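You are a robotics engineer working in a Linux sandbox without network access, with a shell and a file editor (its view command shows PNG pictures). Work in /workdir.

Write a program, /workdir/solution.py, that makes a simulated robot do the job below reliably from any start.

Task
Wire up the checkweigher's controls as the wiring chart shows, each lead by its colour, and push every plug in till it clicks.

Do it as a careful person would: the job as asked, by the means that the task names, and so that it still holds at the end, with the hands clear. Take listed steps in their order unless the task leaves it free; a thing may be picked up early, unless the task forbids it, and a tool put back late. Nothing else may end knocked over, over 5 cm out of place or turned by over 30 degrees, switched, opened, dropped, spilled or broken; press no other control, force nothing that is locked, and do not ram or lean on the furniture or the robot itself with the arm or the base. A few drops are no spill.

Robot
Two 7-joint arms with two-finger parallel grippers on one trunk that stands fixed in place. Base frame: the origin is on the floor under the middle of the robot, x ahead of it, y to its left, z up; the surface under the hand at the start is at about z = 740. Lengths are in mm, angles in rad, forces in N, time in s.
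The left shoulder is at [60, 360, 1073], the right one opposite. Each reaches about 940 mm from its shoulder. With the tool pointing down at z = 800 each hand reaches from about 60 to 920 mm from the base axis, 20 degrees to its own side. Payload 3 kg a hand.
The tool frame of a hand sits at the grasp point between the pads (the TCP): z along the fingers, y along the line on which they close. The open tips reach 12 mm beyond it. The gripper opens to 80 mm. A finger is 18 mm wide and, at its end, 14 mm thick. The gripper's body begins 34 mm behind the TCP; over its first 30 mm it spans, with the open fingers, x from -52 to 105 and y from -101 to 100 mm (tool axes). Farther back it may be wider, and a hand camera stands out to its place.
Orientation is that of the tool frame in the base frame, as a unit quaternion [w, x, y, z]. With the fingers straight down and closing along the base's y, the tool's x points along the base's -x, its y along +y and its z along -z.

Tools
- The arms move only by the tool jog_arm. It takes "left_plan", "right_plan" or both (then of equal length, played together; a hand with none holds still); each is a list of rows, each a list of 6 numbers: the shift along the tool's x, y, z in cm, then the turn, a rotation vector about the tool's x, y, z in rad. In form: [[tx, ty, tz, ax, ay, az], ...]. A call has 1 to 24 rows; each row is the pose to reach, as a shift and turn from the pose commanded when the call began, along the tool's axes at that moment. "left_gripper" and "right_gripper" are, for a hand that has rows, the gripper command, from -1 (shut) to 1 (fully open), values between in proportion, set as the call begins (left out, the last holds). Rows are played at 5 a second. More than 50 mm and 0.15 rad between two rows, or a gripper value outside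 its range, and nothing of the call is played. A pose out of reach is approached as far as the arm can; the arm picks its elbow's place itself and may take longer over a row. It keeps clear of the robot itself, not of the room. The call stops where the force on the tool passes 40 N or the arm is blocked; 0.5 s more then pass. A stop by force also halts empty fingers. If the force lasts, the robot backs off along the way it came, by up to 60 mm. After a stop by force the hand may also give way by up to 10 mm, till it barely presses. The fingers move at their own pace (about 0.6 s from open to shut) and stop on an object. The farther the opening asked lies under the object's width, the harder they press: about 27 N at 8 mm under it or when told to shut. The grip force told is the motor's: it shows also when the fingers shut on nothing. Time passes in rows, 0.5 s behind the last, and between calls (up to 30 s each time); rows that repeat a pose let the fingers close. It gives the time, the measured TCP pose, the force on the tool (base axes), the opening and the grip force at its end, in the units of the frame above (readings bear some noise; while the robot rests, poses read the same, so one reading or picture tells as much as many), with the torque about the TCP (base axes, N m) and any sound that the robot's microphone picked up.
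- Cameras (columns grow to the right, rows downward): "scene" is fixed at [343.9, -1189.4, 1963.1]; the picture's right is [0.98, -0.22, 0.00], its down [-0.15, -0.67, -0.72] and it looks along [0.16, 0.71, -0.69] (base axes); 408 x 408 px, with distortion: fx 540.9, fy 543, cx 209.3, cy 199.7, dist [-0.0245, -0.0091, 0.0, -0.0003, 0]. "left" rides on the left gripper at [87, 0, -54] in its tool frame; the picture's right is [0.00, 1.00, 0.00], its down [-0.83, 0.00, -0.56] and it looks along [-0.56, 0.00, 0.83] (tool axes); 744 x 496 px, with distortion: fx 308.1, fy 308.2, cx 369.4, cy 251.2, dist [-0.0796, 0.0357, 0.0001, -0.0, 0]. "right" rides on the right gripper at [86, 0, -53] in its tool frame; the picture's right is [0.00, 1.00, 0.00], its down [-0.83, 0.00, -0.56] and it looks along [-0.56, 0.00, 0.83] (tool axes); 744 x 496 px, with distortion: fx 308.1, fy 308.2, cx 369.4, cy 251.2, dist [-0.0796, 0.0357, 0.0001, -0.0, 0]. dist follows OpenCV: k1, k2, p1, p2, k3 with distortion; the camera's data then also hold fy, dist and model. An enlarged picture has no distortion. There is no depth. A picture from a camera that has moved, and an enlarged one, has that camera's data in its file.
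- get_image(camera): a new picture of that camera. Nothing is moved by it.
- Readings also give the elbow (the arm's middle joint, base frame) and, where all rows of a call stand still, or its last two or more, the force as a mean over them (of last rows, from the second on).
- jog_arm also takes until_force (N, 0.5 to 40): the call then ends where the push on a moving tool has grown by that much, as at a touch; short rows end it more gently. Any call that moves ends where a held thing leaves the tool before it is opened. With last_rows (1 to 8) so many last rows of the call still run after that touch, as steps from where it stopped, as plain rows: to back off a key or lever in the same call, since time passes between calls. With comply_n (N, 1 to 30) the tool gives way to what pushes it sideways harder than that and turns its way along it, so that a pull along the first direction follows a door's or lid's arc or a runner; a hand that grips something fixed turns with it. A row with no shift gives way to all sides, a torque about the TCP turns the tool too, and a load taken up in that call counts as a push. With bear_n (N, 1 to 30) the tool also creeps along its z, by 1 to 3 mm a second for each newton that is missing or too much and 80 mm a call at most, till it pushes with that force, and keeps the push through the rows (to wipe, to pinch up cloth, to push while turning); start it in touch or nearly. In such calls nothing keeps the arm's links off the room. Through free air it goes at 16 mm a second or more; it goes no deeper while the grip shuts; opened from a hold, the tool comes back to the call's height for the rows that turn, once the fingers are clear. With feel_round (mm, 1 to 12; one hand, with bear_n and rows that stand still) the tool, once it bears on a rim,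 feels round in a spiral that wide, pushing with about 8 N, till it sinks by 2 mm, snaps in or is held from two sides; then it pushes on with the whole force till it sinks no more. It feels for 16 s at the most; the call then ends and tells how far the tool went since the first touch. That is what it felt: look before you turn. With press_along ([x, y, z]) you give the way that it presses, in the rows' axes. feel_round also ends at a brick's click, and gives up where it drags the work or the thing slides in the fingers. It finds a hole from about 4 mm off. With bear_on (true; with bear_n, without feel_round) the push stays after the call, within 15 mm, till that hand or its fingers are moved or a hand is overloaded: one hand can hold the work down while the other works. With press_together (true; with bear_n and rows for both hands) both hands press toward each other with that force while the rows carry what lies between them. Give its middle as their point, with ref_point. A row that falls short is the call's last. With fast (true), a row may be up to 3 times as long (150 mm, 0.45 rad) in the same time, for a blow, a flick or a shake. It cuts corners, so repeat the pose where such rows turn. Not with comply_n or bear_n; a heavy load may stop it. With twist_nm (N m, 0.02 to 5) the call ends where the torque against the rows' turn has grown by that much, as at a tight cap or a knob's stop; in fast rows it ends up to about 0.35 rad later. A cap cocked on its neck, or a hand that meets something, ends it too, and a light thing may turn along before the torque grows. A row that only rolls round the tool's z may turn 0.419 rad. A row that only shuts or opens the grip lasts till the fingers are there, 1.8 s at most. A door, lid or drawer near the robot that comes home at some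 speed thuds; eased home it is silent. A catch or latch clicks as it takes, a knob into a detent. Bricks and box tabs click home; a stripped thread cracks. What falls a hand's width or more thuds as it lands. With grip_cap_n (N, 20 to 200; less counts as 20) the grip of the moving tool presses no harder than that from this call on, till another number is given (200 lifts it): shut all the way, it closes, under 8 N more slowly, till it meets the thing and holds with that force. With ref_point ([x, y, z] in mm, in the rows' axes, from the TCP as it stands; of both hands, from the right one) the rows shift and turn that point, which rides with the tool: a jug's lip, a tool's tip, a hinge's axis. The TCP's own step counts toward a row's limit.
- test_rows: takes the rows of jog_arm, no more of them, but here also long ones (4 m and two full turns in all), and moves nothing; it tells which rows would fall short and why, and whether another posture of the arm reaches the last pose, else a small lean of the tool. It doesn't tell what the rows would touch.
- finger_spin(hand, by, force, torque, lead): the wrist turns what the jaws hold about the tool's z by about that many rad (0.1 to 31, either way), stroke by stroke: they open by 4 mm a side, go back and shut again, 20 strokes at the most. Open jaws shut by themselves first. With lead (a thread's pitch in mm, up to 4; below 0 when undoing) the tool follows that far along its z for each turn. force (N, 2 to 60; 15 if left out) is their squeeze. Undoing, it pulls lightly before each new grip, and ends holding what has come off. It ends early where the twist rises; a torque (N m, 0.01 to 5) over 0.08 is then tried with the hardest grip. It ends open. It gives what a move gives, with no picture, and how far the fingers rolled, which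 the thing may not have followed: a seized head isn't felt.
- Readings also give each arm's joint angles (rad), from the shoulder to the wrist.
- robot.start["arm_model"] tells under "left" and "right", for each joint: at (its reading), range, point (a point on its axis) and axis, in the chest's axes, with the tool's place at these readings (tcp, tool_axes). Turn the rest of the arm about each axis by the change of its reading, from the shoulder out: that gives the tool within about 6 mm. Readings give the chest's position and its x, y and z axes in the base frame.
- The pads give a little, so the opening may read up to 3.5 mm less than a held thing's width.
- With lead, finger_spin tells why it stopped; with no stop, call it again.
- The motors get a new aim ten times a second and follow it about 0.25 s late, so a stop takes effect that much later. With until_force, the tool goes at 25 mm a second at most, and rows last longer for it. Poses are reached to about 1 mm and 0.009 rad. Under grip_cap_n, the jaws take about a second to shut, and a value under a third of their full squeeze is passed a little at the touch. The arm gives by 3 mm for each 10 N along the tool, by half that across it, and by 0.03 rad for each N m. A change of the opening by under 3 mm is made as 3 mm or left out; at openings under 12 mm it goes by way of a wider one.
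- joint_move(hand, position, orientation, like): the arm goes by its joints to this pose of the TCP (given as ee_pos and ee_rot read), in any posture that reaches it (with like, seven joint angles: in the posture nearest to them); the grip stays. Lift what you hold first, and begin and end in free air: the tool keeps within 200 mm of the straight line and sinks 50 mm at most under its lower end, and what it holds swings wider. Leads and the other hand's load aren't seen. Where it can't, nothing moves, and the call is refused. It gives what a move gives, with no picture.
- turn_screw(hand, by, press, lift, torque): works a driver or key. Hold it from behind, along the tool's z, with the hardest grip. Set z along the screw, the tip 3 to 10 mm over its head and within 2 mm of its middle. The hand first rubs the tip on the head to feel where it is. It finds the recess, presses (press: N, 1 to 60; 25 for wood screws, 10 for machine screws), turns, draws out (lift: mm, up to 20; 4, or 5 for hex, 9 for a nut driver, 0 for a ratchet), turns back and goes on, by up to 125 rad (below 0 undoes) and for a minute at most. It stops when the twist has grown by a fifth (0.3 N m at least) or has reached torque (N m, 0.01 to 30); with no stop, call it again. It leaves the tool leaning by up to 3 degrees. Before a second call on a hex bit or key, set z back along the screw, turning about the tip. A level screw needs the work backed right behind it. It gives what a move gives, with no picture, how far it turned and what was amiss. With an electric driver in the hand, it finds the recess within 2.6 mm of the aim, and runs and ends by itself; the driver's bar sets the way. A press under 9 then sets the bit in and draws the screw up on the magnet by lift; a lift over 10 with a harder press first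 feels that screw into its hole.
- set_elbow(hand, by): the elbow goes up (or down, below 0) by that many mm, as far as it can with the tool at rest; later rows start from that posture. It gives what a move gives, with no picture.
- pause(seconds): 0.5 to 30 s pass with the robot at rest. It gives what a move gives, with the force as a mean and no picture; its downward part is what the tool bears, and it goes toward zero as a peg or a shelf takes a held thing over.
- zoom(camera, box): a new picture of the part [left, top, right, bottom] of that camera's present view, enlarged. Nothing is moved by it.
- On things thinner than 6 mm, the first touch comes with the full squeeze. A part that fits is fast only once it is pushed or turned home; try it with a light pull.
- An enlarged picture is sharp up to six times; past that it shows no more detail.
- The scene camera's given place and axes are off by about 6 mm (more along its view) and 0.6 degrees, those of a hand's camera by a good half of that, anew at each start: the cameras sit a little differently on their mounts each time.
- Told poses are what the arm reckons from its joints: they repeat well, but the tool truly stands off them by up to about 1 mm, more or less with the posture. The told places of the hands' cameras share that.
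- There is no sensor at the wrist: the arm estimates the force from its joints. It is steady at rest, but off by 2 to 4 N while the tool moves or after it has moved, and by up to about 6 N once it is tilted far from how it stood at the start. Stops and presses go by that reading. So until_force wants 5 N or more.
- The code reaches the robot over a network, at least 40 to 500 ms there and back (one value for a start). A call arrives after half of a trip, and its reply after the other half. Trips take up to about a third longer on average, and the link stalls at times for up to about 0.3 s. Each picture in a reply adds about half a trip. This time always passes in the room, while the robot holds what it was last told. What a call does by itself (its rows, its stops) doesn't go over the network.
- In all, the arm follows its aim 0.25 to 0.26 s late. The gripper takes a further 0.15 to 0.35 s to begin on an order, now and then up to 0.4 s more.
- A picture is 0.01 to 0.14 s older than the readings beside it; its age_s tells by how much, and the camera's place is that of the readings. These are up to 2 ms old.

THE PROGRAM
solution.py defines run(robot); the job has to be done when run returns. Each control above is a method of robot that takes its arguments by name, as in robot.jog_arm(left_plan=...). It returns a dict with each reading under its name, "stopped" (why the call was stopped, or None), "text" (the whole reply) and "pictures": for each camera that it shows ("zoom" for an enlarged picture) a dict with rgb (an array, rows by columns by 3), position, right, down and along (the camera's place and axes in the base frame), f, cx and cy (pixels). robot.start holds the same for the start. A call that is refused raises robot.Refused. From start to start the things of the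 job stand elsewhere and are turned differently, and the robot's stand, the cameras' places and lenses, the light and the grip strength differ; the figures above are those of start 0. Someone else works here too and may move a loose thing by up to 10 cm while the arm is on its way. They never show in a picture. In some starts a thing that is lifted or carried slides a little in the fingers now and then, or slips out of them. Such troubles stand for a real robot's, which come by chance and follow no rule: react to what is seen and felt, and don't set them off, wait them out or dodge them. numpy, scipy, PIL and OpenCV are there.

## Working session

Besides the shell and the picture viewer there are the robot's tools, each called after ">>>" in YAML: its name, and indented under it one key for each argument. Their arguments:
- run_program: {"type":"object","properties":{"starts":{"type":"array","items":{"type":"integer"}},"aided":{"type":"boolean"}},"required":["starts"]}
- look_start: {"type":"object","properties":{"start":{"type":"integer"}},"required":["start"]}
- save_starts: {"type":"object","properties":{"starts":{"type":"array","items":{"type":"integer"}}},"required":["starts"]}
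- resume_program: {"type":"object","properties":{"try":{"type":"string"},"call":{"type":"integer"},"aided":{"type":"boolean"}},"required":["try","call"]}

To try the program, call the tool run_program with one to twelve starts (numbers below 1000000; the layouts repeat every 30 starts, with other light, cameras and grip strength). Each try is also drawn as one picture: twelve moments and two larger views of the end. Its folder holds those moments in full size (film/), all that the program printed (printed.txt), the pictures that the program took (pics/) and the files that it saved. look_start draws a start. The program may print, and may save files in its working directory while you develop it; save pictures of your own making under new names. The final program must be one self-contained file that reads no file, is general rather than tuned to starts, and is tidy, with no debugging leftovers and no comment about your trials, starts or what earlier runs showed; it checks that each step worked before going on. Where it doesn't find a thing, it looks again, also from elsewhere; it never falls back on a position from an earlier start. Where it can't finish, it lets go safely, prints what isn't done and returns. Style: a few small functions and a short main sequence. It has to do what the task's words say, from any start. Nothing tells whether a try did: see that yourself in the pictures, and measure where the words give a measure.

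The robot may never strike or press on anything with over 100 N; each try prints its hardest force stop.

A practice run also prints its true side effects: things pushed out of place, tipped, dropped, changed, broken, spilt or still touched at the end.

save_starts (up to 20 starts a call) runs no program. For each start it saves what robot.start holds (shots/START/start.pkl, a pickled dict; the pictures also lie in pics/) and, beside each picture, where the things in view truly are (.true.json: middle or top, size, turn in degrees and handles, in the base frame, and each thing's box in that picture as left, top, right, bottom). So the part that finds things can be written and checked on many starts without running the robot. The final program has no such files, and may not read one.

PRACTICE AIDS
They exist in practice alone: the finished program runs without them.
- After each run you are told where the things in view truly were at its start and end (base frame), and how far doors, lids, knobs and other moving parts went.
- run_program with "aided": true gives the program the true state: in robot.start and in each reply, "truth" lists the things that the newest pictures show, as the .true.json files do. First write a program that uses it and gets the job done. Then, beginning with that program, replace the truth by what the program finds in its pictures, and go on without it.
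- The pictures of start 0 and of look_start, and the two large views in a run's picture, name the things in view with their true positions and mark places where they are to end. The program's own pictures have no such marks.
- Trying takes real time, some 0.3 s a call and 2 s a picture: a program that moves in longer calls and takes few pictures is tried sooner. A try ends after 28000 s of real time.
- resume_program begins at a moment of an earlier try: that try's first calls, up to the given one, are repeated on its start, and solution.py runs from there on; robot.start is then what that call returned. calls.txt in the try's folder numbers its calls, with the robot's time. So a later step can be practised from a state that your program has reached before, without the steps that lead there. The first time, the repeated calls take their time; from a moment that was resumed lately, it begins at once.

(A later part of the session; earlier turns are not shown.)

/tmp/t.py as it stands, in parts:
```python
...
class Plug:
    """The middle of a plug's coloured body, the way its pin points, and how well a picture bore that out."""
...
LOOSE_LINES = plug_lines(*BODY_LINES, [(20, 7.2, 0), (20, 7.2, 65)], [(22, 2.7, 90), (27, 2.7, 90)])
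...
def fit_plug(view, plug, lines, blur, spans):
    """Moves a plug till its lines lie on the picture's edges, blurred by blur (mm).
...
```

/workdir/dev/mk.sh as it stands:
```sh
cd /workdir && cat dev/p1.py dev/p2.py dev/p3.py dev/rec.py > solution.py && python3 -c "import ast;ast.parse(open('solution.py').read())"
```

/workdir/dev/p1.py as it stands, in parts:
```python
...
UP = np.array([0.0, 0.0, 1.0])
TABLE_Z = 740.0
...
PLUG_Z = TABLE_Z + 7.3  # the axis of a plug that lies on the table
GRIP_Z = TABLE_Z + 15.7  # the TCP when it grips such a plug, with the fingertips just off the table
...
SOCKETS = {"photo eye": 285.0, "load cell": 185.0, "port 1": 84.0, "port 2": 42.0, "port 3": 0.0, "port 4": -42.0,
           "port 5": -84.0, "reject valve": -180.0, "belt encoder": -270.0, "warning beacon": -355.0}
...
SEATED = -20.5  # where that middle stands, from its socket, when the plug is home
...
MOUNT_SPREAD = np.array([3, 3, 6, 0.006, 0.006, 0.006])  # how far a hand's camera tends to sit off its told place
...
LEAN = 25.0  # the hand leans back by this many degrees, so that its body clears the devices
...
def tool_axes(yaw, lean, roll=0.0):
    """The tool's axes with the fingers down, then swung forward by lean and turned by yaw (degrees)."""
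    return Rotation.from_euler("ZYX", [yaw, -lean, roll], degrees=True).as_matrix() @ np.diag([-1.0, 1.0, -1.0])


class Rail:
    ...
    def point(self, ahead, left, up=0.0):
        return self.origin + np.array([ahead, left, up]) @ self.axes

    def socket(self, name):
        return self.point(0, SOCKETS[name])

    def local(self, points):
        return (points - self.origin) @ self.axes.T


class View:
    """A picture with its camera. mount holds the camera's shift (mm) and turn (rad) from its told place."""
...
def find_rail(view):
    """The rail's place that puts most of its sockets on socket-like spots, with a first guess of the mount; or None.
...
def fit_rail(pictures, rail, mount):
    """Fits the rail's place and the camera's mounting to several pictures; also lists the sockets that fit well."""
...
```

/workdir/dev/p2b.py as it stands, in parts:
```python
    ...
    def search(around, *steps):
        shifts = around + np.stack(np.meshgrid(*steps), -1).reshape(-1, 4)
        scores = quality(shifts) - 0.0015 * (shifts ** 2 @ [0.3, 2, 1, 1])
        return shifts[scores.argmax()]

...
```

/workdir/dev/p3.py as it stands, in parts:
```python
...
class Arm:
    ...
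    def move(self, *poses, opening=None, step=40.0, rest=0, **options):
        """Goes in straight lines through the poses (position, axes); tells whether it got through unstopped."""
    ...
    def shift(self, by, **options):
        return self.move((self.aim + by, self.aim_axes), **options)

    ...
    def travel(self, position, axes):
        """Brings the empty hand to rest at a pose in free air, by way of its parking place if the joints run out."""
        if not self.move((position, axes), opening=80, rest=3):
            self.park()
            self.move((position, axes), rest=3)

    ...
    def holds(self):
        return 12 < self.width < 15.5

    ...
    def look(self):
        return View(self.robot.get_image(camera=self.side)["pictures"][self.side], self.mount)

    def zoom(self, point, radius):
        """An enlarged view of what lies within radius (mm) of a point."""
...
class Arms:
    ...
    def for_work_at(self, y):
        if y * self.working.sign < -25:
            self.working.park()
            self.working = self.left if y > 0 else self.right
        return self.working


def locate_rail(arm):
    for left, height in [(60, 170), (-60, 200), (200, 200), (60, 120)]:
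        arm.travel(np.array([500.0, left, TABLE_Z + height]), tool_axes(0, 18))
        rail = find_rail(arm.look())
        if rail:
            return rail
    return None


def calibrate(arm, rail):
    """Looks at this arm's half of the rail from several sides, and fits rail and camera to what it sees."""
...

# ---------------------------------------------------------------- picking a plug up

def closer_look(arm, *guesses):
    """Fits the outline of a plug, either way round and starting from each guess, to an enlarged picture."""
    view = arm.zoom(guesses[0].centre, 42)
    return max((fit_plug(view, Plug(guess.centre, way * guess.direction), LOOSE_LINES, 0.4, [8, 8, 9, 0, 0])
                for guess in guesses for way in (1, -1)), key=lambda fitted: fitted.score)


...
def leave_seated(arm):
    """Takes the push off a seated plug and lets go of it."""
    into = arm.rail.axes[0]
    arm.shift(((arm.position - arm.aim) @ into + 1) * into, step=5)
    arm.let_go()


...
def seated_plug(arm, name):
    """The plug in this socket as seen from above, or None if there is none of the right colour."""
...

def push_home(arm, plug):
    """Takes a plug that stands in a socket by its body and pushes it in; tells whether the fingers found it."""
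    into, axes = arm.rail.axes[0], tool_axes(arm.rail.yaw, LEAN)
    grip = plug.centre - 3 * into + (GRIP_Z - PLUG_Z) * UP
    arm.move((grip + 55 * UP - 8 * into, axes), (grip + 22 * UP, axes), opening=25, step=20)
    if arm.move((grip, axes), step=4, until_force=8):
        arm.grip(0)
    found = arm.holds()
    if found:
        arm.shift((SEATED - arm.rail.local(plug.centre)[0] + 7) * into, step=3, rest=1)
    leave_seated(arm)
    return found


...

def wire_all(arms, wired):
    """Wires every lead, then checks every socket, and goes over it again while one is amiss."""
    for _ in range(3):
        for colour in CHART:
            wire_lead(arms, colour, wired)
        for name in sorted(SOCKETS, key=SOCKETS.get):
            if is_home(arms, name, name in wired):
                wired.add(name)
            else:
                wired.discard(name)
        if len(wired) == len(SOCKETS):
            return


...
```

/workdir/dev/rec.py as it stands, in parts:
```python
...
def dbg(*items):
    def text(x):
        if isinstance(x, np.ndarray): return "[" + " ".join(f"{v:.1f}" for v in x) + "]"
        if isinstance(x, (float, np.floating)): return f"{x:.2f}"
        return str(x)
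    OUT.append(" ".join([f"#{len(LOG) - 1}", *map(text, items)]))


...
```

```bash
cat /tmp/t11.txt
```

```text
20:30 9s found [-1. -2.] 0.0 | L [-0.1  0.6] 0.1 m 2 0.002 [2, 4, 4, 3, 2]  | R [ 0.4 -0.4] 0.0 m 3 0.005 [2, 3, 3, 4, 3, 2] 
20:31 9s found [9. 4.] -1.0 | L [0.2 1. ] 0.0 m 7 0.012 [3, 4, 4, 3, 3]  | R [-0.3  0.9] -0.1 m 3 0.004 [2, 3, 3, 4, 3, 2] 
20:32 8s found [-3. -2.] 0.0 | L [0.6 0.1] 0.1 m 5 0.006 [2, 4, 4, 3, 2]  | R [ 0.3 -0.7] -0.0 m 3 0.007 [2, 3, 3, 4, 3, 2] 
20:33 8s found [-1.  0.] 0.0 | L [-0.6  0.7] -0.0 m 2 0.004 [3, 4, 4, 3, 3]  | R [-1.1  0.6] -0.1 m 2 0.006 [2, 3, 3, 4, 3, 2] 
20:34 9s found [-2.  2.] 0.0 | L [-0.5 -0.3] 0.0 m 3 0.005 [3, 4, 4, 3, 3]  | R [-1.7 -0.5] 0.1 m 1 0.006 [2, 3, 3, 4, 3, 2] 
20:35 8s found [ 1. -4.] 0.0 | L [0.2 0.2] 0.2 m 3 0.004 [2, 4, 4, 3, 3]  | R [-1.4  0.8] -0.0 m 1 0.003 [2, 3, 3, 4, 3, 2] 
20:36 9s found [ 2. -2.] 0.0 | L [-0.   0.4] 0.0 m 1 0.007 [2, 4, 4, 3, 2]  | R [0.4 0. ] 0.1 m 3 0.002 [2, 3, 3, 4, 3, 2] 
20:39 9s found [-5.  2.] 1.0 | L [0.4 1.4] 0.1 m 2 0.006 [2, 4, 4, 3, 3]  | R [0.2 1.1] 0.1 m 3 0.001 [2, 3, 3, 4, 3, 2] 
20:40 9s found [-5. -2.] 0.0 | L [-0.1 -0.1] -0.0 m 4 0.003 [2, 4, 4, 3, 2]  | R [-1.3 -0.3] 0.0 m 3 0.005 [2, 3, 3, 4, 3, 2] 
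20:42 9s found [1. 0.] 0.0 | L [-0.  -0.1] 0.0 m 3 0.007 [2, 4, 4, 3, 2]  | R [-1.1  0.4] -0.1 m 3 0.003 [2, 2, 3, 4, 3, 2] 
20:43 9s found [11.  0.] 0.0 | L [ 0.1 -0.6] 0.1 m 9 0.004 [2, 3, 4, 3, 2]  | R [ 0.6 -0.2] 0.0 m 3 0.002 [2, 3, 3, 4, 3, 2] 
20:45 9s found [-4.  4.] 0.0 | L [0.1 0.3] 0.0 m 9 0.001 [4, 4, 2, 2, 2] 

20:30 8s found [-2. -2.] 2.0 | L [0.2 0.4] 0.2 m 8 0.022 [2, 4, 4, 3, 2]  | R [ 0.2 -0.4] 0.0 m 5 0.004 [2, 3, 3, 4, 3, 2] 
20:31 10s found [-6.  0.] 0.0 | L [0.1 1. ] -0.0 m 5 0.007 [3, 4, 4, 3, 3]  | R [-0.2  0.9] -0.2 m 9 0.013 [2, 3, 3, 4, 3, 2] 
20:32 9s found [ 6. -4.] -2.0 | L [ 0.6 -0. ] 0.1 m 3 0.018 [2, 4, 4, 3, 2]  | R [ 0.3 -0.8] -0.0 m 17 0.007 [2, 3, 3, 4, 3, 2] 
20:33 10s found [-3.  4.] 1.0 | L [-0.4  0.6] 0.1 m 5 0.011 [3, 4, 4, 3, 3]  | R [-1.1  0.6] -0.1 m 15 0.009 [2, 3, 3, 4, 3, 2] 
20:34 10s found [-9. -4.] -1.0 | L [-0.6 -0.3] -0.0 m 21 0.004 [3, 4, 4, 3, 3]  | R [-1.8 -0.6] 0.1 m 2 0.006 [2, 3, 3, 4, 3, 2] 
20:35 10s found [-10.   0.] 0.0 | L [-0.2  0.7] 0.0 m 9 0.008 [2, 4, 4, 3, 3]  | R [-1.3  0.9] -0.1 m 5 0.020 [2, 3, 3, 4, 3, 2] 
20:36 9s found [2. 0.] 0.0 | L [-0.3  0.6] -0.1 m 3 0.006 [2, 4, 4, 3, 2]  | R [ 0.4 -0. ] 0.1 m 7 0.006 [2, 3, 3, 4, 3, 2] 
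20:39 10s found [2. 4.] 0.0 | L [0.5 1.4] 0.1 m 1 0.009 [2, 4, 4, 3, 3]  | R [0.1 1. ] 0.1 m 7 0.002 [2, 3, 3, 4, 3, 2] 
20:40 10s found [13.  6.] -1.0 | L [-0.1 -0. ] -0.0 m 6 0.010 [2, 4, 4, 3, 2]  | R [-1.4 -0.3] 0.0 m 7 0.006 [2, 3, 3, 4, 3, 2] 
20:42 9s found [5. 2.] -1.0 | L [ 0.2 -0.1] 0.1 m 6 0.013 [2, 4, 4, 3, 2]  | R [-1.   0.3] -0.1 m 1 0.008 [2, 2, 3, 4, 3, 2] 
20:43 10s found [1. 6.] 1.0 | L [ 0.4 -0.7] 0.2 m 5 0.013 [2, 3, 4, 3, 2]  | R [ 0.6 -0.2] 0.0 m 6 0.006 [2, 2, 3, 4, 3, 2] 
20:45 9s found [1. 4.] 0.0 | L [0.1 0.2] 0.0 m 3 0.004 [4, 4, 2, 2, 2] 
14:11 11s found [-12.   0.] 0.0 | L [0.1 0.2] -0.0 m 10 0.005 [2, 4, 4, 3, 2]  | R [1.  1.7] -0.1 m 6 0.011 [2, 2, 3, 4, 3, 2] 
14:12 11s found [-7. -6.] -1.0 | L [-0.9 -0. ] -0.0 m 6 0.011 [2, 4, 4, 3, 2]  | R [-1.4  0.4] -0.0 m 6 0.006 [2, 3, 3, 4, 3, 2] 
14:13 10s found [  1. -12.] 0.0 | L [-0.1 -0.5] 0.1 m 12 0.011 [2, 4, 4, 3, 2]  | R [-0.4  0.9] 0.0 m 7 0.004 [2, 3, 3, 4, 3, 2] 
14:14 10s found [7. 0.] 1.0 | L [ 0.9 -0.4] 0.3 m 13 0.014 [2, 4, 4, 3, 2]  | R [ 1.3 -0.1] 0.0 m 8 0.018 [2, 2, 3, 4, 3, 2] 
14:15 12s found [-6.  4.] 1.0 | L [-0.4 -0.2] 0.0 m 5 0.008 [2, 4, 4, 3, 3]  | R [-2.   1.6] -0.1 m 5 0.010 [2, 2, 3, 4, 3, 2] 
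14:16 13s found [-5. -6.] -1.0 | L [-0.4 -1.3] -0.1 m 9 0.012 [2, 4, 4, 3, 3]  | R [-0.9 -1.1] 0.0 m 11 0.009 [2, 3, 3, 4, 3, 2] 
14:17 12s found [3. 2.] 0.0 | L [-0.2  1. ] -0.0 m 5 0.011 [2, 4, 4, 3, 2]  | R [-1.1  0.9] -0.1 m 4 0.016 [2, 2, 3, 4, 3, 2] 
14:18 13s found [-7. -4.] 1.0 | L [0.4 0.8] -0.0 m 5 0.014 [2, 4, 4, 3, 3]  | R [0.3 0.7] 0.2 m 13 0.013 [2, 3, 3, 4, 3, 2] 
14:19 13s found [-7.  0.] -1.0 | L [0.2 0.5] 0.1 m 4 0.013 [2, 4, 4, 3, 3]  | R [ 0.1 -0.3] 0.1 m 5 0.005 [2, 3, 3, 4, 3, 2] 
14:4 12s found [-8.  6.] 0.0 | L [-0.4 -1.4] 0.1 m 13 0.011 [2, 4, 4, 3, 2]  | R [-0.1 -1. ] 0.1 m 13 0.015 [2, 2, 3, 4, 3, 2] 
14:7 10s found [-1.  0.] 0.0 | L [-0.3  0.4] 0.1 m 2 0.009 [2, 3, 4, 3, 3]  | R [-0.5 -0.5] -0.1 m 5 0.005 [2, 3, 3, 4, 3, 2] 
14:8 10s found [17. 14.] 0.0 | L [0.7 0.3] 0.3 m 11 0.016 [2, 4, 3, 3, 2]  | R [-0.8  1.1] 0.0 m 8 0.006 [2, 2, 3, 4, 3, 2] 
```

```bash
cd /workdir; python3 - <<'E'
s=open('dev/p3.py').read()
old=s[s.index('def locate_rail(arm):'):s.index('# ---------------------------------------------------------------- picking a plug up')]
new='''def calibrate(arm, rail, mount):
    """Fits rail and camera to this arm's half of the rail, seen from several sides; tells whether every socket agrees."""
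    inner, outer = (40, 230) if arm.side == "left" else (-60, -270)
    pictures = []
    for offset in (0, -30):
        for left, ahead, up, yaw, lean in [(inner, -70, 90, 35, 5), (inner, -90, 50, 0, LEAN),
                                           (outer, -90, 50, 0, LEAN), (outer, -70, 90, -35, 5)]:
            arm.travel(rail.point(ahead, left + offset * arm.sign, up), tool_axes(rail.yaw + yaw * arm.sign, lean))
            pictures.append(arm.look().picture)
        arm.rail, arm.mount, matched = fit_rail(pictures, rail, mount)
        fewest = min(matched.count(name) for name, left in SOCKETS.items() if left * arm.sign >= 0)
        dbg("cal", arm.side, arm.rail.origin, arm.rail.yaw, arm.mount.round(3).tolist(), len(matched), 0.0 if fewest >= 2 else 1.0)
        if fewest >= 2 and (np.abs(arm.mount) < 5 * MOUNT_SPREAD).all():
            return True
    return False


def set_up(arms):
    """Finds the rail, from several places if need be, and calibrates both arms against it; tells whether that worked."""
    for left, height in [(60, 170), (-60, 200), (200, 200), (60, 120)]:
        arm = arms.for_work_at(100)
        arm.travel(np.array([500.0, left, TABLE_Z + height]), tool_axes(0, 18))
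        found = find_rail(View(arm.look().picture))
        if found and calibrate(arm, *found) and calibrate(arms.for_work_at(-100), arm.rail, np.zeros(6)):
            return True
    return False


'''
s=s.replace(old,new)
s=s.replace('''    """Fits the outline of a plug, either way round and starting from each guess, to an enlarged picture."""
    view = arm.zoom(guesses[0].centre, 42)
    return max((fit_plug(view, Plug(guess.centre, way * guess.direction), LOOSE_LINES, 0.4, [8, 8, 9, 0, 0])
                for guess in guesses for way in (1, -1)), key=lambda fitted: fitted.score)
''','''    """Fits a plug's outline to an enlarged picture, from each guess and either way round; in doubt it faces the rail."""
    view = arm.zoom(guesses[0].centre, 42)
    fits = [fit_plug(view, Plug(guess.centre, way * guess.direction), LOOSE_LINES, 0.4, [8, 8, 9, 0, 0])
            for guess in guesses for way in (1, -1)]
    return max(fits, key=lambda fit: fit.score + 0.03 * fit.direction @ arm.rail.axes[0])
''')
old=s[s.index('def push_home(arm, plug):'):s.index('def wire_all(')]
new='''def push_home(arm, name, gap):
    """Takes the plug that stands gap (mm) out of a socket and pushes it in; tells whether it was felt at its stop."""
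    into, axes = arm.rail.axes[0], tool_axes(arm.rail.yaw, LEAN)
    grip = arm.rail.point(SEATED - gap - 3, SOCKETS[name], GRIP_Z - PLUG_Z)
    arm.move((grip + 55 * UP - 8 * into, axes), (grip + 22 * UP, axes), opening=25, step=20)
    if arm.move((grip, axes), step=4, until_force=8):
        arm.grip(0)
    if arm.holds():
        arm.shift((gap + 7) * into, step=3, rest=1)
    home = arm.holds() and arm.force @ into < -12 and (arm.position - grip) @ into > gap - 3
    dbg("   ! pushed again", name, gap, home, (arm.position - grip) @ into, arm.force, arm.width)
    leave_seated(arm)
    return home


def is_home(arms, name, clicked):
    """Looks whether the socket's plug is straight and fully in; where that is in doubt, it is pushed once more."""
    arm = arms.for_work_at(arms.left.rail.socket(name)[1])
    plug = seated_plug(arm, name)
    if not plug:
        return clicked and push_home(arm, name, 0)
    gap = SEATED - arm.rail.local(plug.centre)[0]
    return (clicked and gap < 1.1 and abs(plug.yaw - arm.rail.yaw) < 1.8) or push_home(arm, name, gap)


'''
s=s.replace(old,new)
open('dev/p3.py','w').write(s)
E
sh dev/mk.sh; grep -h "check" runs/0{12,14,20}_*/dbg.txt | awk '{print}' | python3 -c "
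import sys,re,numpy as np
v=np.array([[float(x) for x in re.search(r'\[(\S+) (\S+) \S+\] (\S+) (\S+)',t).groups()] for t in sys.stdin if re.search(r'\[(\S+) (\S+) \S+\] (\S+) (\S+)',t)])
v=v[v[:,3]>0.285]; print(len(v)); print(np.percentile(v[:,0],[1,5,25,50,75,95,99]), np.percentile(abs(v[:,2]),[50,90,95,98]), ((v[:,0]<-1.1)|(abs(v[:,2])>1.8)).mean())
print(v[abs(v[:,2])>1.3])"
```

```text
377
[-2.3   -1.3   -0.3    0.     0.3    0.8    1.448] [0.34  0.914 1.222 1.966] 0.08753315649867374
[[-0.1  -0.5   2.49  0.45]
 [-0.6   0.    1.82  0.44]
 [-1.7   0.9  -1.81  0.45]
 [-0.2  -0.    1.37  0.46]
 [ 0.3   0.3   1.34  0.35]
 [ 0.6   0.2  -2.63  0.39]
 [ 0.5  -1.6   3.32  0.48]
 [-0.3   0.7  -1.47  0.49]
 [-2.9   0.7  -2.37  0.42]
 [-0.2  -0.8   1.87  0.48]
 [-0.5  -1.    2.4   0.47]
 [-0.   -1.    2.4   0.42]
 [-0.8   0.9  -2.07  0.45]
 [-3.    0.9  -2.1   0.42]]
```

>>> run_program:
  starts: [45,37,38,41,44,46,47,48,49,66,73,75]

```text
start 45: the program ran to its end; ended at 560 s after 275 calls; force stops 0; side effects: none; picture: runs/021_start45/film.png
truly, at the start (base frame, mm): green lead middle [468.0, 94.0, 745.0]; green plug middle [572.0, 173.0, 747.0], turned -70.0 degrees; green plug middle [599.0, 94.0, 748.0], turned -76.0 degrees; yellow lead middle [402.0, 305.0, 742.0]; yellow plug middle [533.0, 296.0, 747.0], turned -113.0 degrees; yellow plug middle [501.0, 219.0, 747.0], turned -113.0 degrees; red lead middle [417.0, -24.0, 743.0]; red plug middle [555.0, 13.0, 748.0], turned -84.0 degrees; red plug middle [526.0, -70.0, 747.0], turned -91.0 degrees; blue lead middle [491.0, 52.0, 743.0]; blue plug middle [629.0, 44.0, 747.0], turned -109.0 degrees; blue plug middle [583.0, -32.0, 747.0], turned -108.0 degrees; black lead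 middle [417.0, -198.0, 743.0]; black plug middle [536.0, -142.0, 747.0], turned -83.0 degrees; black plug middle [545.0, -225.0, 747.0], turned -83.0 degrees
truly, at the end (base frame, mm): green lead middle [573.0, 162.0, 758.0]; green plug middle [695.0, 215.0, 780.0], turned -90.0 degrees; green plug middle [695.0, 114.0, 780.0], turned -90.0 degrees; yellow lead middle [585.0, 195.0, 763.0]; yellow plug middle [695.0, 315.0, 780.0], turned -90.0 degrees; yellow plug middle [695.0, 72.0, 780.0], turned -90.0 degrees; red lead middle [590.0, -104.0, 762.0]; red plug middle [695.0, 30.0, 780.0], turned -90.0 degrees; red plug middle [695.0, -240.0, 780.0], turned -90.0 degrees; blue lead middle [574.0, -83.0, 759.0]; blue plug middle [695.0, -12.0, 780.0], turned -90.0 degrees; blue plug middle [695.0, -150.0, 780.0], turned -90.0 degrees; black lead middle [590.0, -189.0, 764.0]; black plug middle [695.0, -54.0, 780.0], turned -90.0 degrees; black plug middle [695.0, -325.0, 780.0], turned -90.0 degrees

start 37: the program ran to its end; ended at 515 s after 276 calls; force stops 0; side effects: none; picture: runs/021_start37/film.png
truly, at the start (base frame, mm): green lead middle [468.0, 22.0, 744.0]; green plug middle [571.0, 92.0, 748.0], turned -78.0 degrees; green plug middle [604.0, 14.0, 747.0], turned -75.0 degrees; yellow lead middle [456.0, 119.0, 744.0]; yellow plug middle [542.0, 220.0, 747.0], turned -60.0 degrees; yellow plug middle [584.0, 146.0, 747.0], turned -59.0 degrees; red lead middle [461.0, -175.0, 743.0]; red plug middle [566.0, -95.0, 747.0], turned -73.0 degrees; red plug middle [592.0, -175.0, 747.0], turned -71.0 degrees; blue lead middle [497.0, -97.0, 744.0]; blue plug middle [624.0, -52.0, 747.0], turned -89.0 degrees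; blue plug middle [618.0, -136.0, 747.0], turned -87.0 degrees; black lead middle [466.0, -312.0, 743.0]; black plug middle [597.0, -306.0, 747.0], turned -106.0 degrees; black plug middle [574.0, -387.0, 747.0], turned -106.0 degrees; wiring chart middle [912.0, -82.0, 873.0], turned -88.0 degrees
truly, at the end (base frame, mm): green lead middle [574.0, 72.0, 756.0]; green plug middle [694.0, 115.0, 779.0], turned -91.0 degrees; green plug middle [695.0, 14.0, 779.0], turned -89.0 degrees; yellow lead middle [585.0, 93.0, 762.0]; yellow plug middle [695.0, 215.0, 780.0], turned -90.0 degrees; yellow plug middle [695.0, -28.0, 780.0], turned -90.0 degrees; red lead middle [591.0, -203.0, 762.0]; red plug middle [695.0, -70.0, 780.0], turned -90.0 degrees; red plug middle [695.0, -340.0, 780.0], turned -90.0 degrees; blue lead middle [574.0, -182.0, 759.0]; blue plug middle [695.0, -112.0, 780.0], turned -90.0 degrees; blue plug middle [695.0, -250.0, 779.0], turned -90.0 degrees; black lead middle [590.0, -289.0, 764.0]; black plug middle [695.0, -154.0, 780.0], turned -90.0 degrees; black plug middle [695.0, -425.0, 780.0], turned -90.0 degrees

start 38: the program ran to its end; ended at 486 s after 255 calls; force stops 0; side effects: none; picture: runs/021_start38/film.png
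truly, at the start (base frame, mm): green lead middle [469.0, 182.0, 743.0]; green plug middle [600.0, 189.0, 747.0], turned -106.0 degrees; green plug middle [578.0, 108.0, 747.0], turned -106.0 degrees; yellow lead middle [453.0, 297.0, 743.0]; yellow plug middle [583.0, 320.0, 747.0], turned -99.0 degrees; yellow plug middle [570.0, 237.0, 747.0], turned -99.0 degrees; red lead middle [422.0, -94.0, 744.0]; red plug middle [522.0, -8.0, 747.0], turned -66.0 degrees; red plug middle [552.0, -85.0, 747.0], turned -67.0 degrees; blue lead middle [497.0, -40.0, 743.0]; blue plug middle [604.0, 35.0, 747.0], turned -73.0 degrees; blue plug middle [629.0, -46.0, 747.0], turned -73.0 degrees; black lead middle [399.0, -179.0, 744.0]; black plug middle [527.0, -209.0, 747.0], turned -115.0 degrees; black plug middle [489.0, -271.0, 747.0], turned -121.0 degrees
truly, at the end (base frame, mm): green lead middle [573.0, 162.0, 758.0]; green plug middle [695.0, 215.0, 780.0], turned -90.0 degrees; green plug middle [695.0, 114.0, 780.0], turned -90.0 degrees; yellow lead middle [585.0, 194.0, 762.0]; yellow plug middle [695.0, 315.0, 780.0], turned -90.0 degrees; yellow plug middle [695.0, 72.0, 779.0], turned -90.0 degrees; red lead middle [590.0, -104.0, 763.0]; red plug middle [695.0, 30.0, 780.0], turned -90.0 degrees; red plug middle [695.0, -240.0, 780.0], turned -90.0 degrees; blue lead middle [574.0, -83.0, 759.0]; blue plug middle [695.0, -12.0, 780.0], turned -90.0 degrees; blue plug middle [695.0, -150.0, 780.0], turned -90.0 degrees; black lead middle [590.0, -189.0, 765.0]; black plug middle [695.0, -54.0, 780.0], turned -90.0 degrees; black plug middle [695.0, -325.0, 780.0], turned -90.0 degrees

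start 41: the program ran to its end; ended at 491 s after 291 calls; force stops 0; side effects: none; picture: runs/021_start41/film.png
truly, at the start (base frame, mm): green lead middle [391.0, 103.0, 744.0]; green plug middle [518.0, 120.0, 747.0], turned -103.0 degrees; green plug middle [506.0, 35.0, 747.0], turned -101.0 degrees; yellow lead middle [403.0, 203.0, 744.0]; yellow plug middle [523.0, 267.0, 747.0], turned -80.0 degrees; yellow plug middle [527.0, 186.0, 747.0], turned -78.0 degrees; red lead middle [394.0, -31.0, 744.0]; red plug middle [521.0, -38.0, 747.0], turned -114.0 degrees; red plug middle [497.0, -119.0, 747.0], turned -112.0 degrees; blue lead middle [462.0, -35.0, 743.0]; blue plug middle [587.0, 4.0, 747.0], turned -91.0 degrees; blue plug middle [587.0, -80.0, 747.0], turned -90.0 degrees; black lead middle [448.0, -205.0, 743.0]; black plug middle [579.0, -189.0, 747.0], turned -102.0 degrees; black plug middle [562.0, -271.0, 747.0], turned -102.0 degrees; wiring chart middle [913.0, 67.0, 873.0], turned -91.0 degrees
truly, at the end (base frame, mm): green lead middle [523.0, 114.0, 759.0]; green plug middle [645.0, 165.0, 780.0], turned -90.0 degrees; green plug middle [645.0, 64.0, 780.0], turned -90.0 degrees; yellow lead middle [536.0, 142.0, 760.0]; yellow plug middle [645.0, 265.0, 780.0], turned -90.0 degrees; yellow plug middle [645.0, 22.0, 780.0], turned -90.0 degrees; red lead middle [545.0, -171.0, 764.0]; red plug middle [645.0, -20.0, 780.0], turned -90.0 degrees; red plug middle [644.0, -290.0, 779.0], turned -89.0 degrees; blue lead middle [533.0, -163.0, 758.0]; blue plug middle [645.0, -62.0, 780.0], turned -90.0 degrees; blue plug middle [644.0, -200.0, 779.0], turned -90.0 degrees; black lead middle [546.0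, -222.0, 764.0]; black plug middle [645.0, -104.0, 780.0], turned -90.0 degrees; black plug middle [645.0, -375.0, 780.0], turned -90.0 degrees

start 44: the program ran to its end; ended at 500 s after 294 calls; force stops 0; side effects: none; picture: runs/021_start44/film.png
truly, at the start (base frame, mm): green lead middle [482.0, 12.0, 743.0]; green plug middle [599.0, 72.0, 747.0], turned -81.0 degrees; green plug middle [612.0, -11.0, 747.0], turned -81.0 degrees; yellow lead middle [473.0, 177.0, 743.0]; yellow plug middle [596.0, 221.0, 747.0], turned -89.0 degrees; yellow plug middle [598.0, 137.0, 747.0], turned -89.0 degrees; red lead middle [415.0, -124.0, 744.0]; red plug middle [539.0, -84.0, 747.0], turned -88.0 degrees; red plug middle [539.0, -166.0, 747.0], turned -90.0 degrees; blue lead middle [507.0, -84.0, 743.0]; blue plug middle [635.0, -54.0, 747.0], turned -96.0 degrees; blue plug middle [626.0, -138.0, 747.0], turned -96.0 degrees; black lead middle [448.0, -302.0, 743.0]; black plug middle [555.0, -227.0, 747.0], turned -74.0 degrees; black plug middle [579.0, -308.0, 747.0], turned -74.0 degrees
truly, at the end (base frame, mm): green lead middle [573.0, 61.0, 759.0]; green plug middle [695.0, 115.0, 780.0], turned -90.0 degrees; green plug middle [695.0, 14.0, 780.0], turned -90.0 degrees; yellow lead middle [584.0, 94.0, 763.0]; yellow plug middle [695.0, 215.0, 780.0], turned -90.0 degrees; yellow plug middle [695.0, -28.0, 779.0], turned -90.0 degrees; red lead middle [590.0, -205.0, 765.0]; red plug middle [695.0, -70.0, 780.0], turned -90.0 degrees; red plug middle [695.0, -340.0, 780.0], turned -90.0 degrees; blue lead middle [575.0, -190.0, 764.0]; blue plug middle [695.0, -112.0, 780.0], turned -90.0 degrees; blue plug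 middle [695.0, -250.0, 780.0], turned -90.0 degrees; black lead middle [593.0, -287.0, 758.0]; black plug middle [695.0, -154.0, 780.0], turned -90.0 degrees; black plug middle [695.0, -425.0, 780.0], turned -90.0 degrees

start 46: the program ran to its end; ended at 549 s after 274 calls; force stops 0; side effects: none; picture: runs/021_start46/film.png
truly, at the start (base frame, mm): green lead middle [505.0, 265.0, 743.0]; green plug middle [634.0, 289.0, 747.0], turned -99.0 degrees; green plug middle [622.0, 206.0, 747.0], turned -99.0 degrees; yellow lead middle [523.0, 373.0, 743.0]; yellow plug middle [649.0, 410.0, 747.0], turned -92.0 degrees; yellow plug middle [645.0, 326.0, 747.0], turned -92.0 degrees; red lead middle [495.0, 40.0, 743.0]; red plug middle [619.0, 82.0, 747.0], turned -90.0 degrees; red plug middle [620.0, -2.0, 747.0], turned -90.0 degrees; blue lead middle [548.0, 80.0, 744.0]; blue plug middle [669.0, 131.0, 747.0], turned -87.0 degrees; blue plug middle [674.0, 46.0, 747.0], turned -87.0 degrees; black lead middle [429.0, -109.0, 740.0]; black plug middle [558.0, -87.0, 747.0], turned -99.0 degrees; black plug middle [546.0, -169.0, 747.0], turned -99.0 degrees
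truly, at the end (base frame, mm): green lead middle [623.0, 261.0, 758.0]; green plug middle [745.0, 315.0, 780.0], turned -90.0 degrees; green plug middle [745.0, 214.0, 780.0], turned -90.0 degrees; yellow lead middle [635.0, 295.0, 763.0]; yellow plug middle [745.0, 415.0, 780.0], turned -90.0 degrees; yellow plug middle [745.0, 172.0, 780.0], turned -90.0 degrees; red lead middle [643.0, -8.0, 765.0]; red plug middle [745.0, 130.0, 780.0], turned -90.0 degrees; red plug middle [745.0, -140.0, 780.0], turned -90.0 degrees; blue lead middle [624.0, 18.0, 758.0]; blue plug middle [745.0, 88.0, 780.0], turned -90.0 degrees; blue plug middle [744.0, -50.0, 779.0], turned -89.0 degrees; black lead middle [641.0, -88.0, 761.0]; black plug middle [745.0, 46.0, 780.0], turned -90.0 degrees; black plug middle [745.0, -225.0, 780.0], turned -90.0 degrees

start 47: the program ran to its end; ended at 571 s after 298 calls; force stops 0; side effects: none; picture: runs/021_start47/film.png
truly, at the start (base frame, mm): green lead middle [484.0, 146.0, 744.0]; green plug middle [614.0, 164.0, 747.0], turned -100.0 degrees; green plug middle [599.0, 83.0, 747.0], turned -101.0 degrees; yellow lead middle [539.0, 307.0, 743.0]; yellow plug middle [656.0, 367.0, 747.0], turned -81.0 degrees; yellow plug middle [668.0, 284.0, 747.0], turned -81.0 degrees; red lead middle [546.0, -49.0, 743.0]; red plug middle [676.0, -29.0, 747.0], turned -100.0 degrees; red plug middle [662.0, -111.0, 747.0], turned -100.0 degrees; blue lead middle [560.0, 83.0, 743.0]; blue plug middle [685.0, 124.0, 747.0], turned -90.0 degrees; blue plug middle [684.0, 40.0, 747.0], turned -90.0 degrees; black lead middle [454.0, -141.0, 742.0]; black plug middle [585.0, -154.0, 747.0], turned -114.0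 degrees; black plug middle [551.0, -230.0, 747.0], turned -114.0 degrees
truly, at the end (base frame, mm): green lead middle [623.0, 211.0, 758.0]; green plug middle [745.0, 265.0, 780.0], turned -90.0 degrees; green plug middle [745.0, 164.0, 779.0], turned -90.0 degrees; yellow lead middle [634.0, 244.0, 763.0]; yellow plug middle [745.0, 365.0, 780.0], turned -90.0 degrees; yellow plug middle [745.0, 122.0, 780.0], turned -90.0 degrees; red lead middle [641.0, -54.0, 760.0]; red plug middle [745.0, 80.0, 780.0], turned -90.0 degrees; red plug middle [745.0, -190.0, 780.0], turned -90.0 degrees; blue lead middle [624.0, -30.0, 757.0]; blue plug middle [744.0, 38.0, 779.0], turned -89.0 degrees; blue plug middle [745.0, -100.0, 780.0], turned -90.0 degrees; black lead middle [641.0, -139.0, 762.0]; black plug middle [745.0, -4.0, 780.0], turned -90.0 degrees; black plug middle [745.0, -275.0, 780.0], turned -90.0 degrees

start 48: the program ran to its end; ended at 438 s after 259 calls; force stops 0; side effects: none; picture: runs/021_start48/film.png
truly, at the start (base frame, mm): green lead middle [521.0, 236.0, 743.0]; green plug middle [644.0, 283.0, 747.0], turned -87.0 degrees; green plug middle [648.0, 199.0, 747.0], turned -87.0 degrees; yellow lead middle [541.0, 431.0, 743.0]; yellow plug middle [673.0, 433.0, 747.0], turned -108.0 degrees; yellow plug middle [647.0, 353.0, 747.0], turned -108.0 degrees; red lead middle [551.0, -51.0, 743.0]; red plug middle [667.0, 12.0, 747.0], turned -80.0 degrees; red plug middle [681.0, -71.0, 747.0], turned -80.0 degrees; blue lead middle [526.0, 78.0, 743.0]; blue plug middle [632.0, 155.0, 747.0], turned -72.0 degrees; blue plug middle [657.0, 75.0, 747.0], turned -72.0 degrees; black lead middle [517.0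, -217.0, 743.0]; black plug middle [624.0, -142.0, 747.0], turned -74.0 degrees; black plug middle [648.0, -223.0, 747.0], turned -74.0 degrees
truly, at the end (base frame, mm): green lead middle [623.0, 262.0, 758.0]; green plug middle [745.0, 315.0, 780.0], turned -90.0 degrees; green plug middle [744.0, 214.0, 779.0], turned -90.0 degrees; yellow lead middle [634.0, 294.0, 763.0]; yellow plug middle [745.0, 415.0, 780.0], turned -90.0 degrees; red lead middle [641.0, -5.0, 761.0]; red plug middle [745.0, 130.0, 780.0], turned -90.0 degrees; red plug middle [745.0, -140.0, 780.0], turned -90.0 degrees; blue lead middle [625.0, 20.0, 758.0]; blue plug middle [745.0, 88.0, 780.0], turned -90.0 degrees; blue plug middle [745.0, -50.0, 780.0], turned -90.0 degrees; black lead middle [641.0, -89.0, 762.0]; black plug middle [745.0, 46.0, 780.0], turned -90.0 degrees; black plug middle [745.0, -225.0, 780.0], turned -90.0 degrees

start 49: the program ran to its end; ended at 544 s after 284 calls; force stops 0; side effects: none; picture: runs/021_start49/film.png
truly, at the start (base frame, mm): green lead middle [530.0, 201.0, 743.0]; green plug middle [654.0, 243.0, 747.0], turned -90.0 degrees; green plug middle [654.0, 159.0, 747.0], turned -90.0 degrees; yellow lead middle [535.0, 351.0, 743.0]; yellow plug middle [666.0, 362.0, 747.0], turned -104.0 degrees; yellow plug middle [646.0, 281.0, 747.0], turned -104.0 degrees; red lead middle [488.0, -12.0, 743.0]; red plug middle [605.0, 48.0, 747.0], turned -82.0 degrees; red plug middle [617.0, -35.0, 747.0], turned -82.0 degrees; blue lead middle [546.0, 74.0, 744.0]; blue plug middle [668.0, 124.0, 747.0], turned -86.0 degrees; blue plug middle [673.0, 41.0, 747.0], turned -86.0 degrees; black lead middle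 [473.0, -252.0, 743.0]; black plug middle [566.0, -159.0, 747.0], turned -64.0 degrees; black plug middle [603.0, -234.0, 747.0], turned -64.0 degrees
truly, at the end (base frame, mm): green lead middle [623.0, 211.0, 758.0]; green plug middle [745.0, 265.0, 780.0], turned -90.0 degrees; green plug middle [745.0, 164.0, 780.0], turned -90.0 degrees; yellow lead middle [635.0, 243.0, 763.0]; yellow plug middle [745.0, 365.0, 780.0], turned -90.0 degrees; yellow plug middle [745.0, 122.0, 780.0], turned -90.0 degrees; red lead middle [640.0, -55.0, 761.0]; red plug middle [744.0, 80.0, 779.0], turned -90.0 degrees; red plug middle [745.0, -190.0, 780.0], turned -90.0 degrees; blue lead middle [624.0, -33.0, 758.0]; blue plug middle [745.0, 38.0, 780.0], turned -90.0 degrees; blue plug middle [745.0, -100.0, 780.0], turned -90.0 degrees; black lead middle [640.0, -140.0, 764.0]; black plug middle [745.0, -4.0, 780.0], turned -90.0 degrees; black plug middle [745.0, -275.0, 780.0], turned -90.0 degrees

start 66: the program ran to its end; ended at 575 s after 302 calls; force stops 0; side effects: none; picture: runs/021_start66/film.png
truly, at the start (base frame, mm): green lead middle [453.0, 185.0, 743.0]; green plug middle [575.0, 233.0, 747.0], turned -87.0 degrees; green plug middle [579.0, 149.0, 747.0], turned -87.0 degrees; yellow lead middle [426.0, 409.0, 743.0]; yellow plug middle [556.0, 391.0, 747.0], turned -117.0 degrees; yellow plug middle [518.0, 316.0, 747.0], turned -117.0 degrees; red lead middle [444.0, 4.0, 744.0]; red plug middle [564.0, 64.0, 747.0], turned -79.0 degrees; red plug middle [571.0, -18.0, 747.0], turned -83.0 degrees; blue lead middle [418.0, 38.0, 743.0]; blue plug middle [530.0, 106.0, 747.0], turned -78.0 degrees; blue plug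 middle [548.0, 25.0, 747.0], turned -79.0 degrees; black lead middle [393.0, -146.0, 743.0]; black plug middle [512.0, -92.0, 747.0], turned -84.0 degrees; black plug middle [521.0, -175.0, 747.0], turned -84.0 degrees; wiring chart middle [884.0, 81.0, 873.0], turned -89.0 degrees
truly, at the end (base frame, mm): green lead middle [523.0, 213.0, 758.0]; green plug middle [645.0, 265.0, 780.0], turned -90.0 degrees; green plug middle [645.0, 164.0, 780.0], turned -90.0 degrees; yellow lead middle [535.0, 244.0, 763.0]; yellow plug middle [645.0, 365.0, 780.0], turned -90.0 degrees; yellow plug middle [645.0, 122.0, 780.0], turned -90.0 degrees; red lead middle [541.0, -52.0, 761.0]; red plug middle [645.0, 80.0, 780.0], turned -89.0 degrees; red plug middle [645.0, -190.0, 780.0], turned -90.0 degrees; blue lead middle [524.0, -31.0, 758.0]; blue plug middle [645.0, 38.0, 780.0], turned -90.0 degrees; blue plug middle [645.0, -100.0, 780.0], turned -90.0 degrees; black lead middle [541.0, -138.0, 762.0]; black plug middle [645.0, -4.0, 780.0], turned -90.0 degrees; black plug middle [645.0, -275.0, 780.0], turned -90.0 degrees

start 73: the program ran to its end; ended at 477 s after 292 calls; force stops 0; side effects: none; picture: runs/021_start73/film.png
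truly, at the start (base frame, mm): green lead middle [490.0, 90.0, 743.0]; green plug middle [609.0, 145.0, 747.0], turned -82.0 degrees; green plug middle [618.0, 65.0, 747.0], turned -85.0 degrees; yellow lead middle [457.0, 203.0, 743.0]; yellow plug middle [565.0, 274.0, 747.0], turned -73.0 degrees; yellow plug middle [590.0, 195.0, 747.0], turned -80.0 degrees; red lead middle [468.0, -104.0, 744.0]; red plug middle [598.0, -122.0, 747.0], turned -115.0 degrees; red plug middle [561.0, -197.0, 747.0], turned -116.0 degrees; blue lead middle [488.0, -25.0, 744.0]; blue plug middle [612.0, 15.0, 747.0], turned -90.0 degrees; blue plug middle [612.0, -69.0, 747.0], turned -91.0 degrees; black lead middle [438.0, -313.0, 743.0]; black plug middle [565.0, -278.0, 747.0], turned -93.0 degrees; black plug middle [560.0, -362.0, 747.0], turned -93.0 degrees
truly, at the end (base frame, mm): green lead middle [573.0, 109.0, 757.0]; green plug middle [695.0, 165.0, 779.0], turned -90.0 degrees; green plug middle [695.0, 64.0, 780.0], turned -90.0 degrees; yellow lead middle [585.0, 144.0, 763.0]; yellow plug middle [695.0, 265.0, 780.0], turned -90.0 degrees; yellow plug middle [695.0, 22.0, 780.0], turned -90.0 degrees; red lead middle [591.0, -155.0, 760.0]; red plug middle [695.0, -20.0, 780.0], turned -90.0 degrees; red plug middle [695.0, -290.0, 780.0], turned -90.0 degrees; blue lead middle [575.0, -130.0, 757.0]; blue plug middle [695.0, -62.0, 780.0], turned -90.0 degrees; blue plug middle [694.0, -200.0, 779.0], turned -90.0 degrees; black lead middle [591.0, -240.0, 761.0]; black plug middle [695.0, -104.0, 780.0], turned -90.0 degrees; black plug middle [695.0, -375.0, 780.0], turned -90.0 degrees

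start 75: the program ran to its end; ended at 550 s after 283 calls; force stops 0; side effects: none; picture: runs/021_start75/film.png
truly, at the start (base frame, mm): green lead middle [468.0, 94.0, 745.0]; green plug middle [572.0, 173.0, 747.0], turned -70.0 degrees; green plug middle [599.0, 94.0, 748.0], turned -76.0 degrees; yellow lead middle [402.0, 305.0, 742.0]; yellow plug middle [533.0, 296.0, 747.0], turned -113.0 degrees; yellow plug middle [501.0, 219.0, 747.0], turned -113.0 degrees; red lead middle [417.0, -24.0, 743.0]; red plug middle [555.0, 13.0, 748.0], turned -84.0 degrees; red plug middle [526.0, -70.0, 747.0], turned -91.0 degrees; blue lead middle [491.0, 52.0, 743.0]; blue plug middle [629.0, 44.0, 747.0], turned -109.0 degrees; blue plug middle [583.0, -32.0, 747.0], turned -108.0 degrees; black lead middle [417.0, -198.0, 743.0]; black plug middle [536.0, -142.0, 747.0], turned -83.0 degrees; black plug middle [545.0, -225.0, 747.0], turned -83.0 degrees
truly, at the end (base frame, mm): green lead middle [573.0, 161.0, 759.0]; green plug middle [695.0, 215.0, 780.0], turned -90.0 degrees; green plug middle [695.0, 114.0, 780.0], turned -90.0 degrees; yellow lead middle [585.0, 194.0, 763.0]; yellow plug middle [695.0, 315.0, 780.0], turned -90.0 degrees; yellow plug middle [695.0, 72.0, 780.0], turned -90.0 degrees; red lead middle [590.0, -105.0, 761.0]; red plug middle [695.0, 30.0, 780.0], turned -89.0 degrees; red plug middle [695.0, -240.0, 780.0], turned -90.0 degrees; blue lead middle [574.0, -84.0, 758.0]; blue plug middle [695.0, -12.0, 780.0], turned -90.0 degrees; blue plug middle [695.0, -150.0, 779.0], turned -91.0 degrees; black lead middle [590.0, -189.0, 764.0]; black plug middle [695.0, -54.0, 780.0], turned -90.0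 degrees; black plug middle [695.0, -325.0, 780.0], turned -90.0 degrees
```

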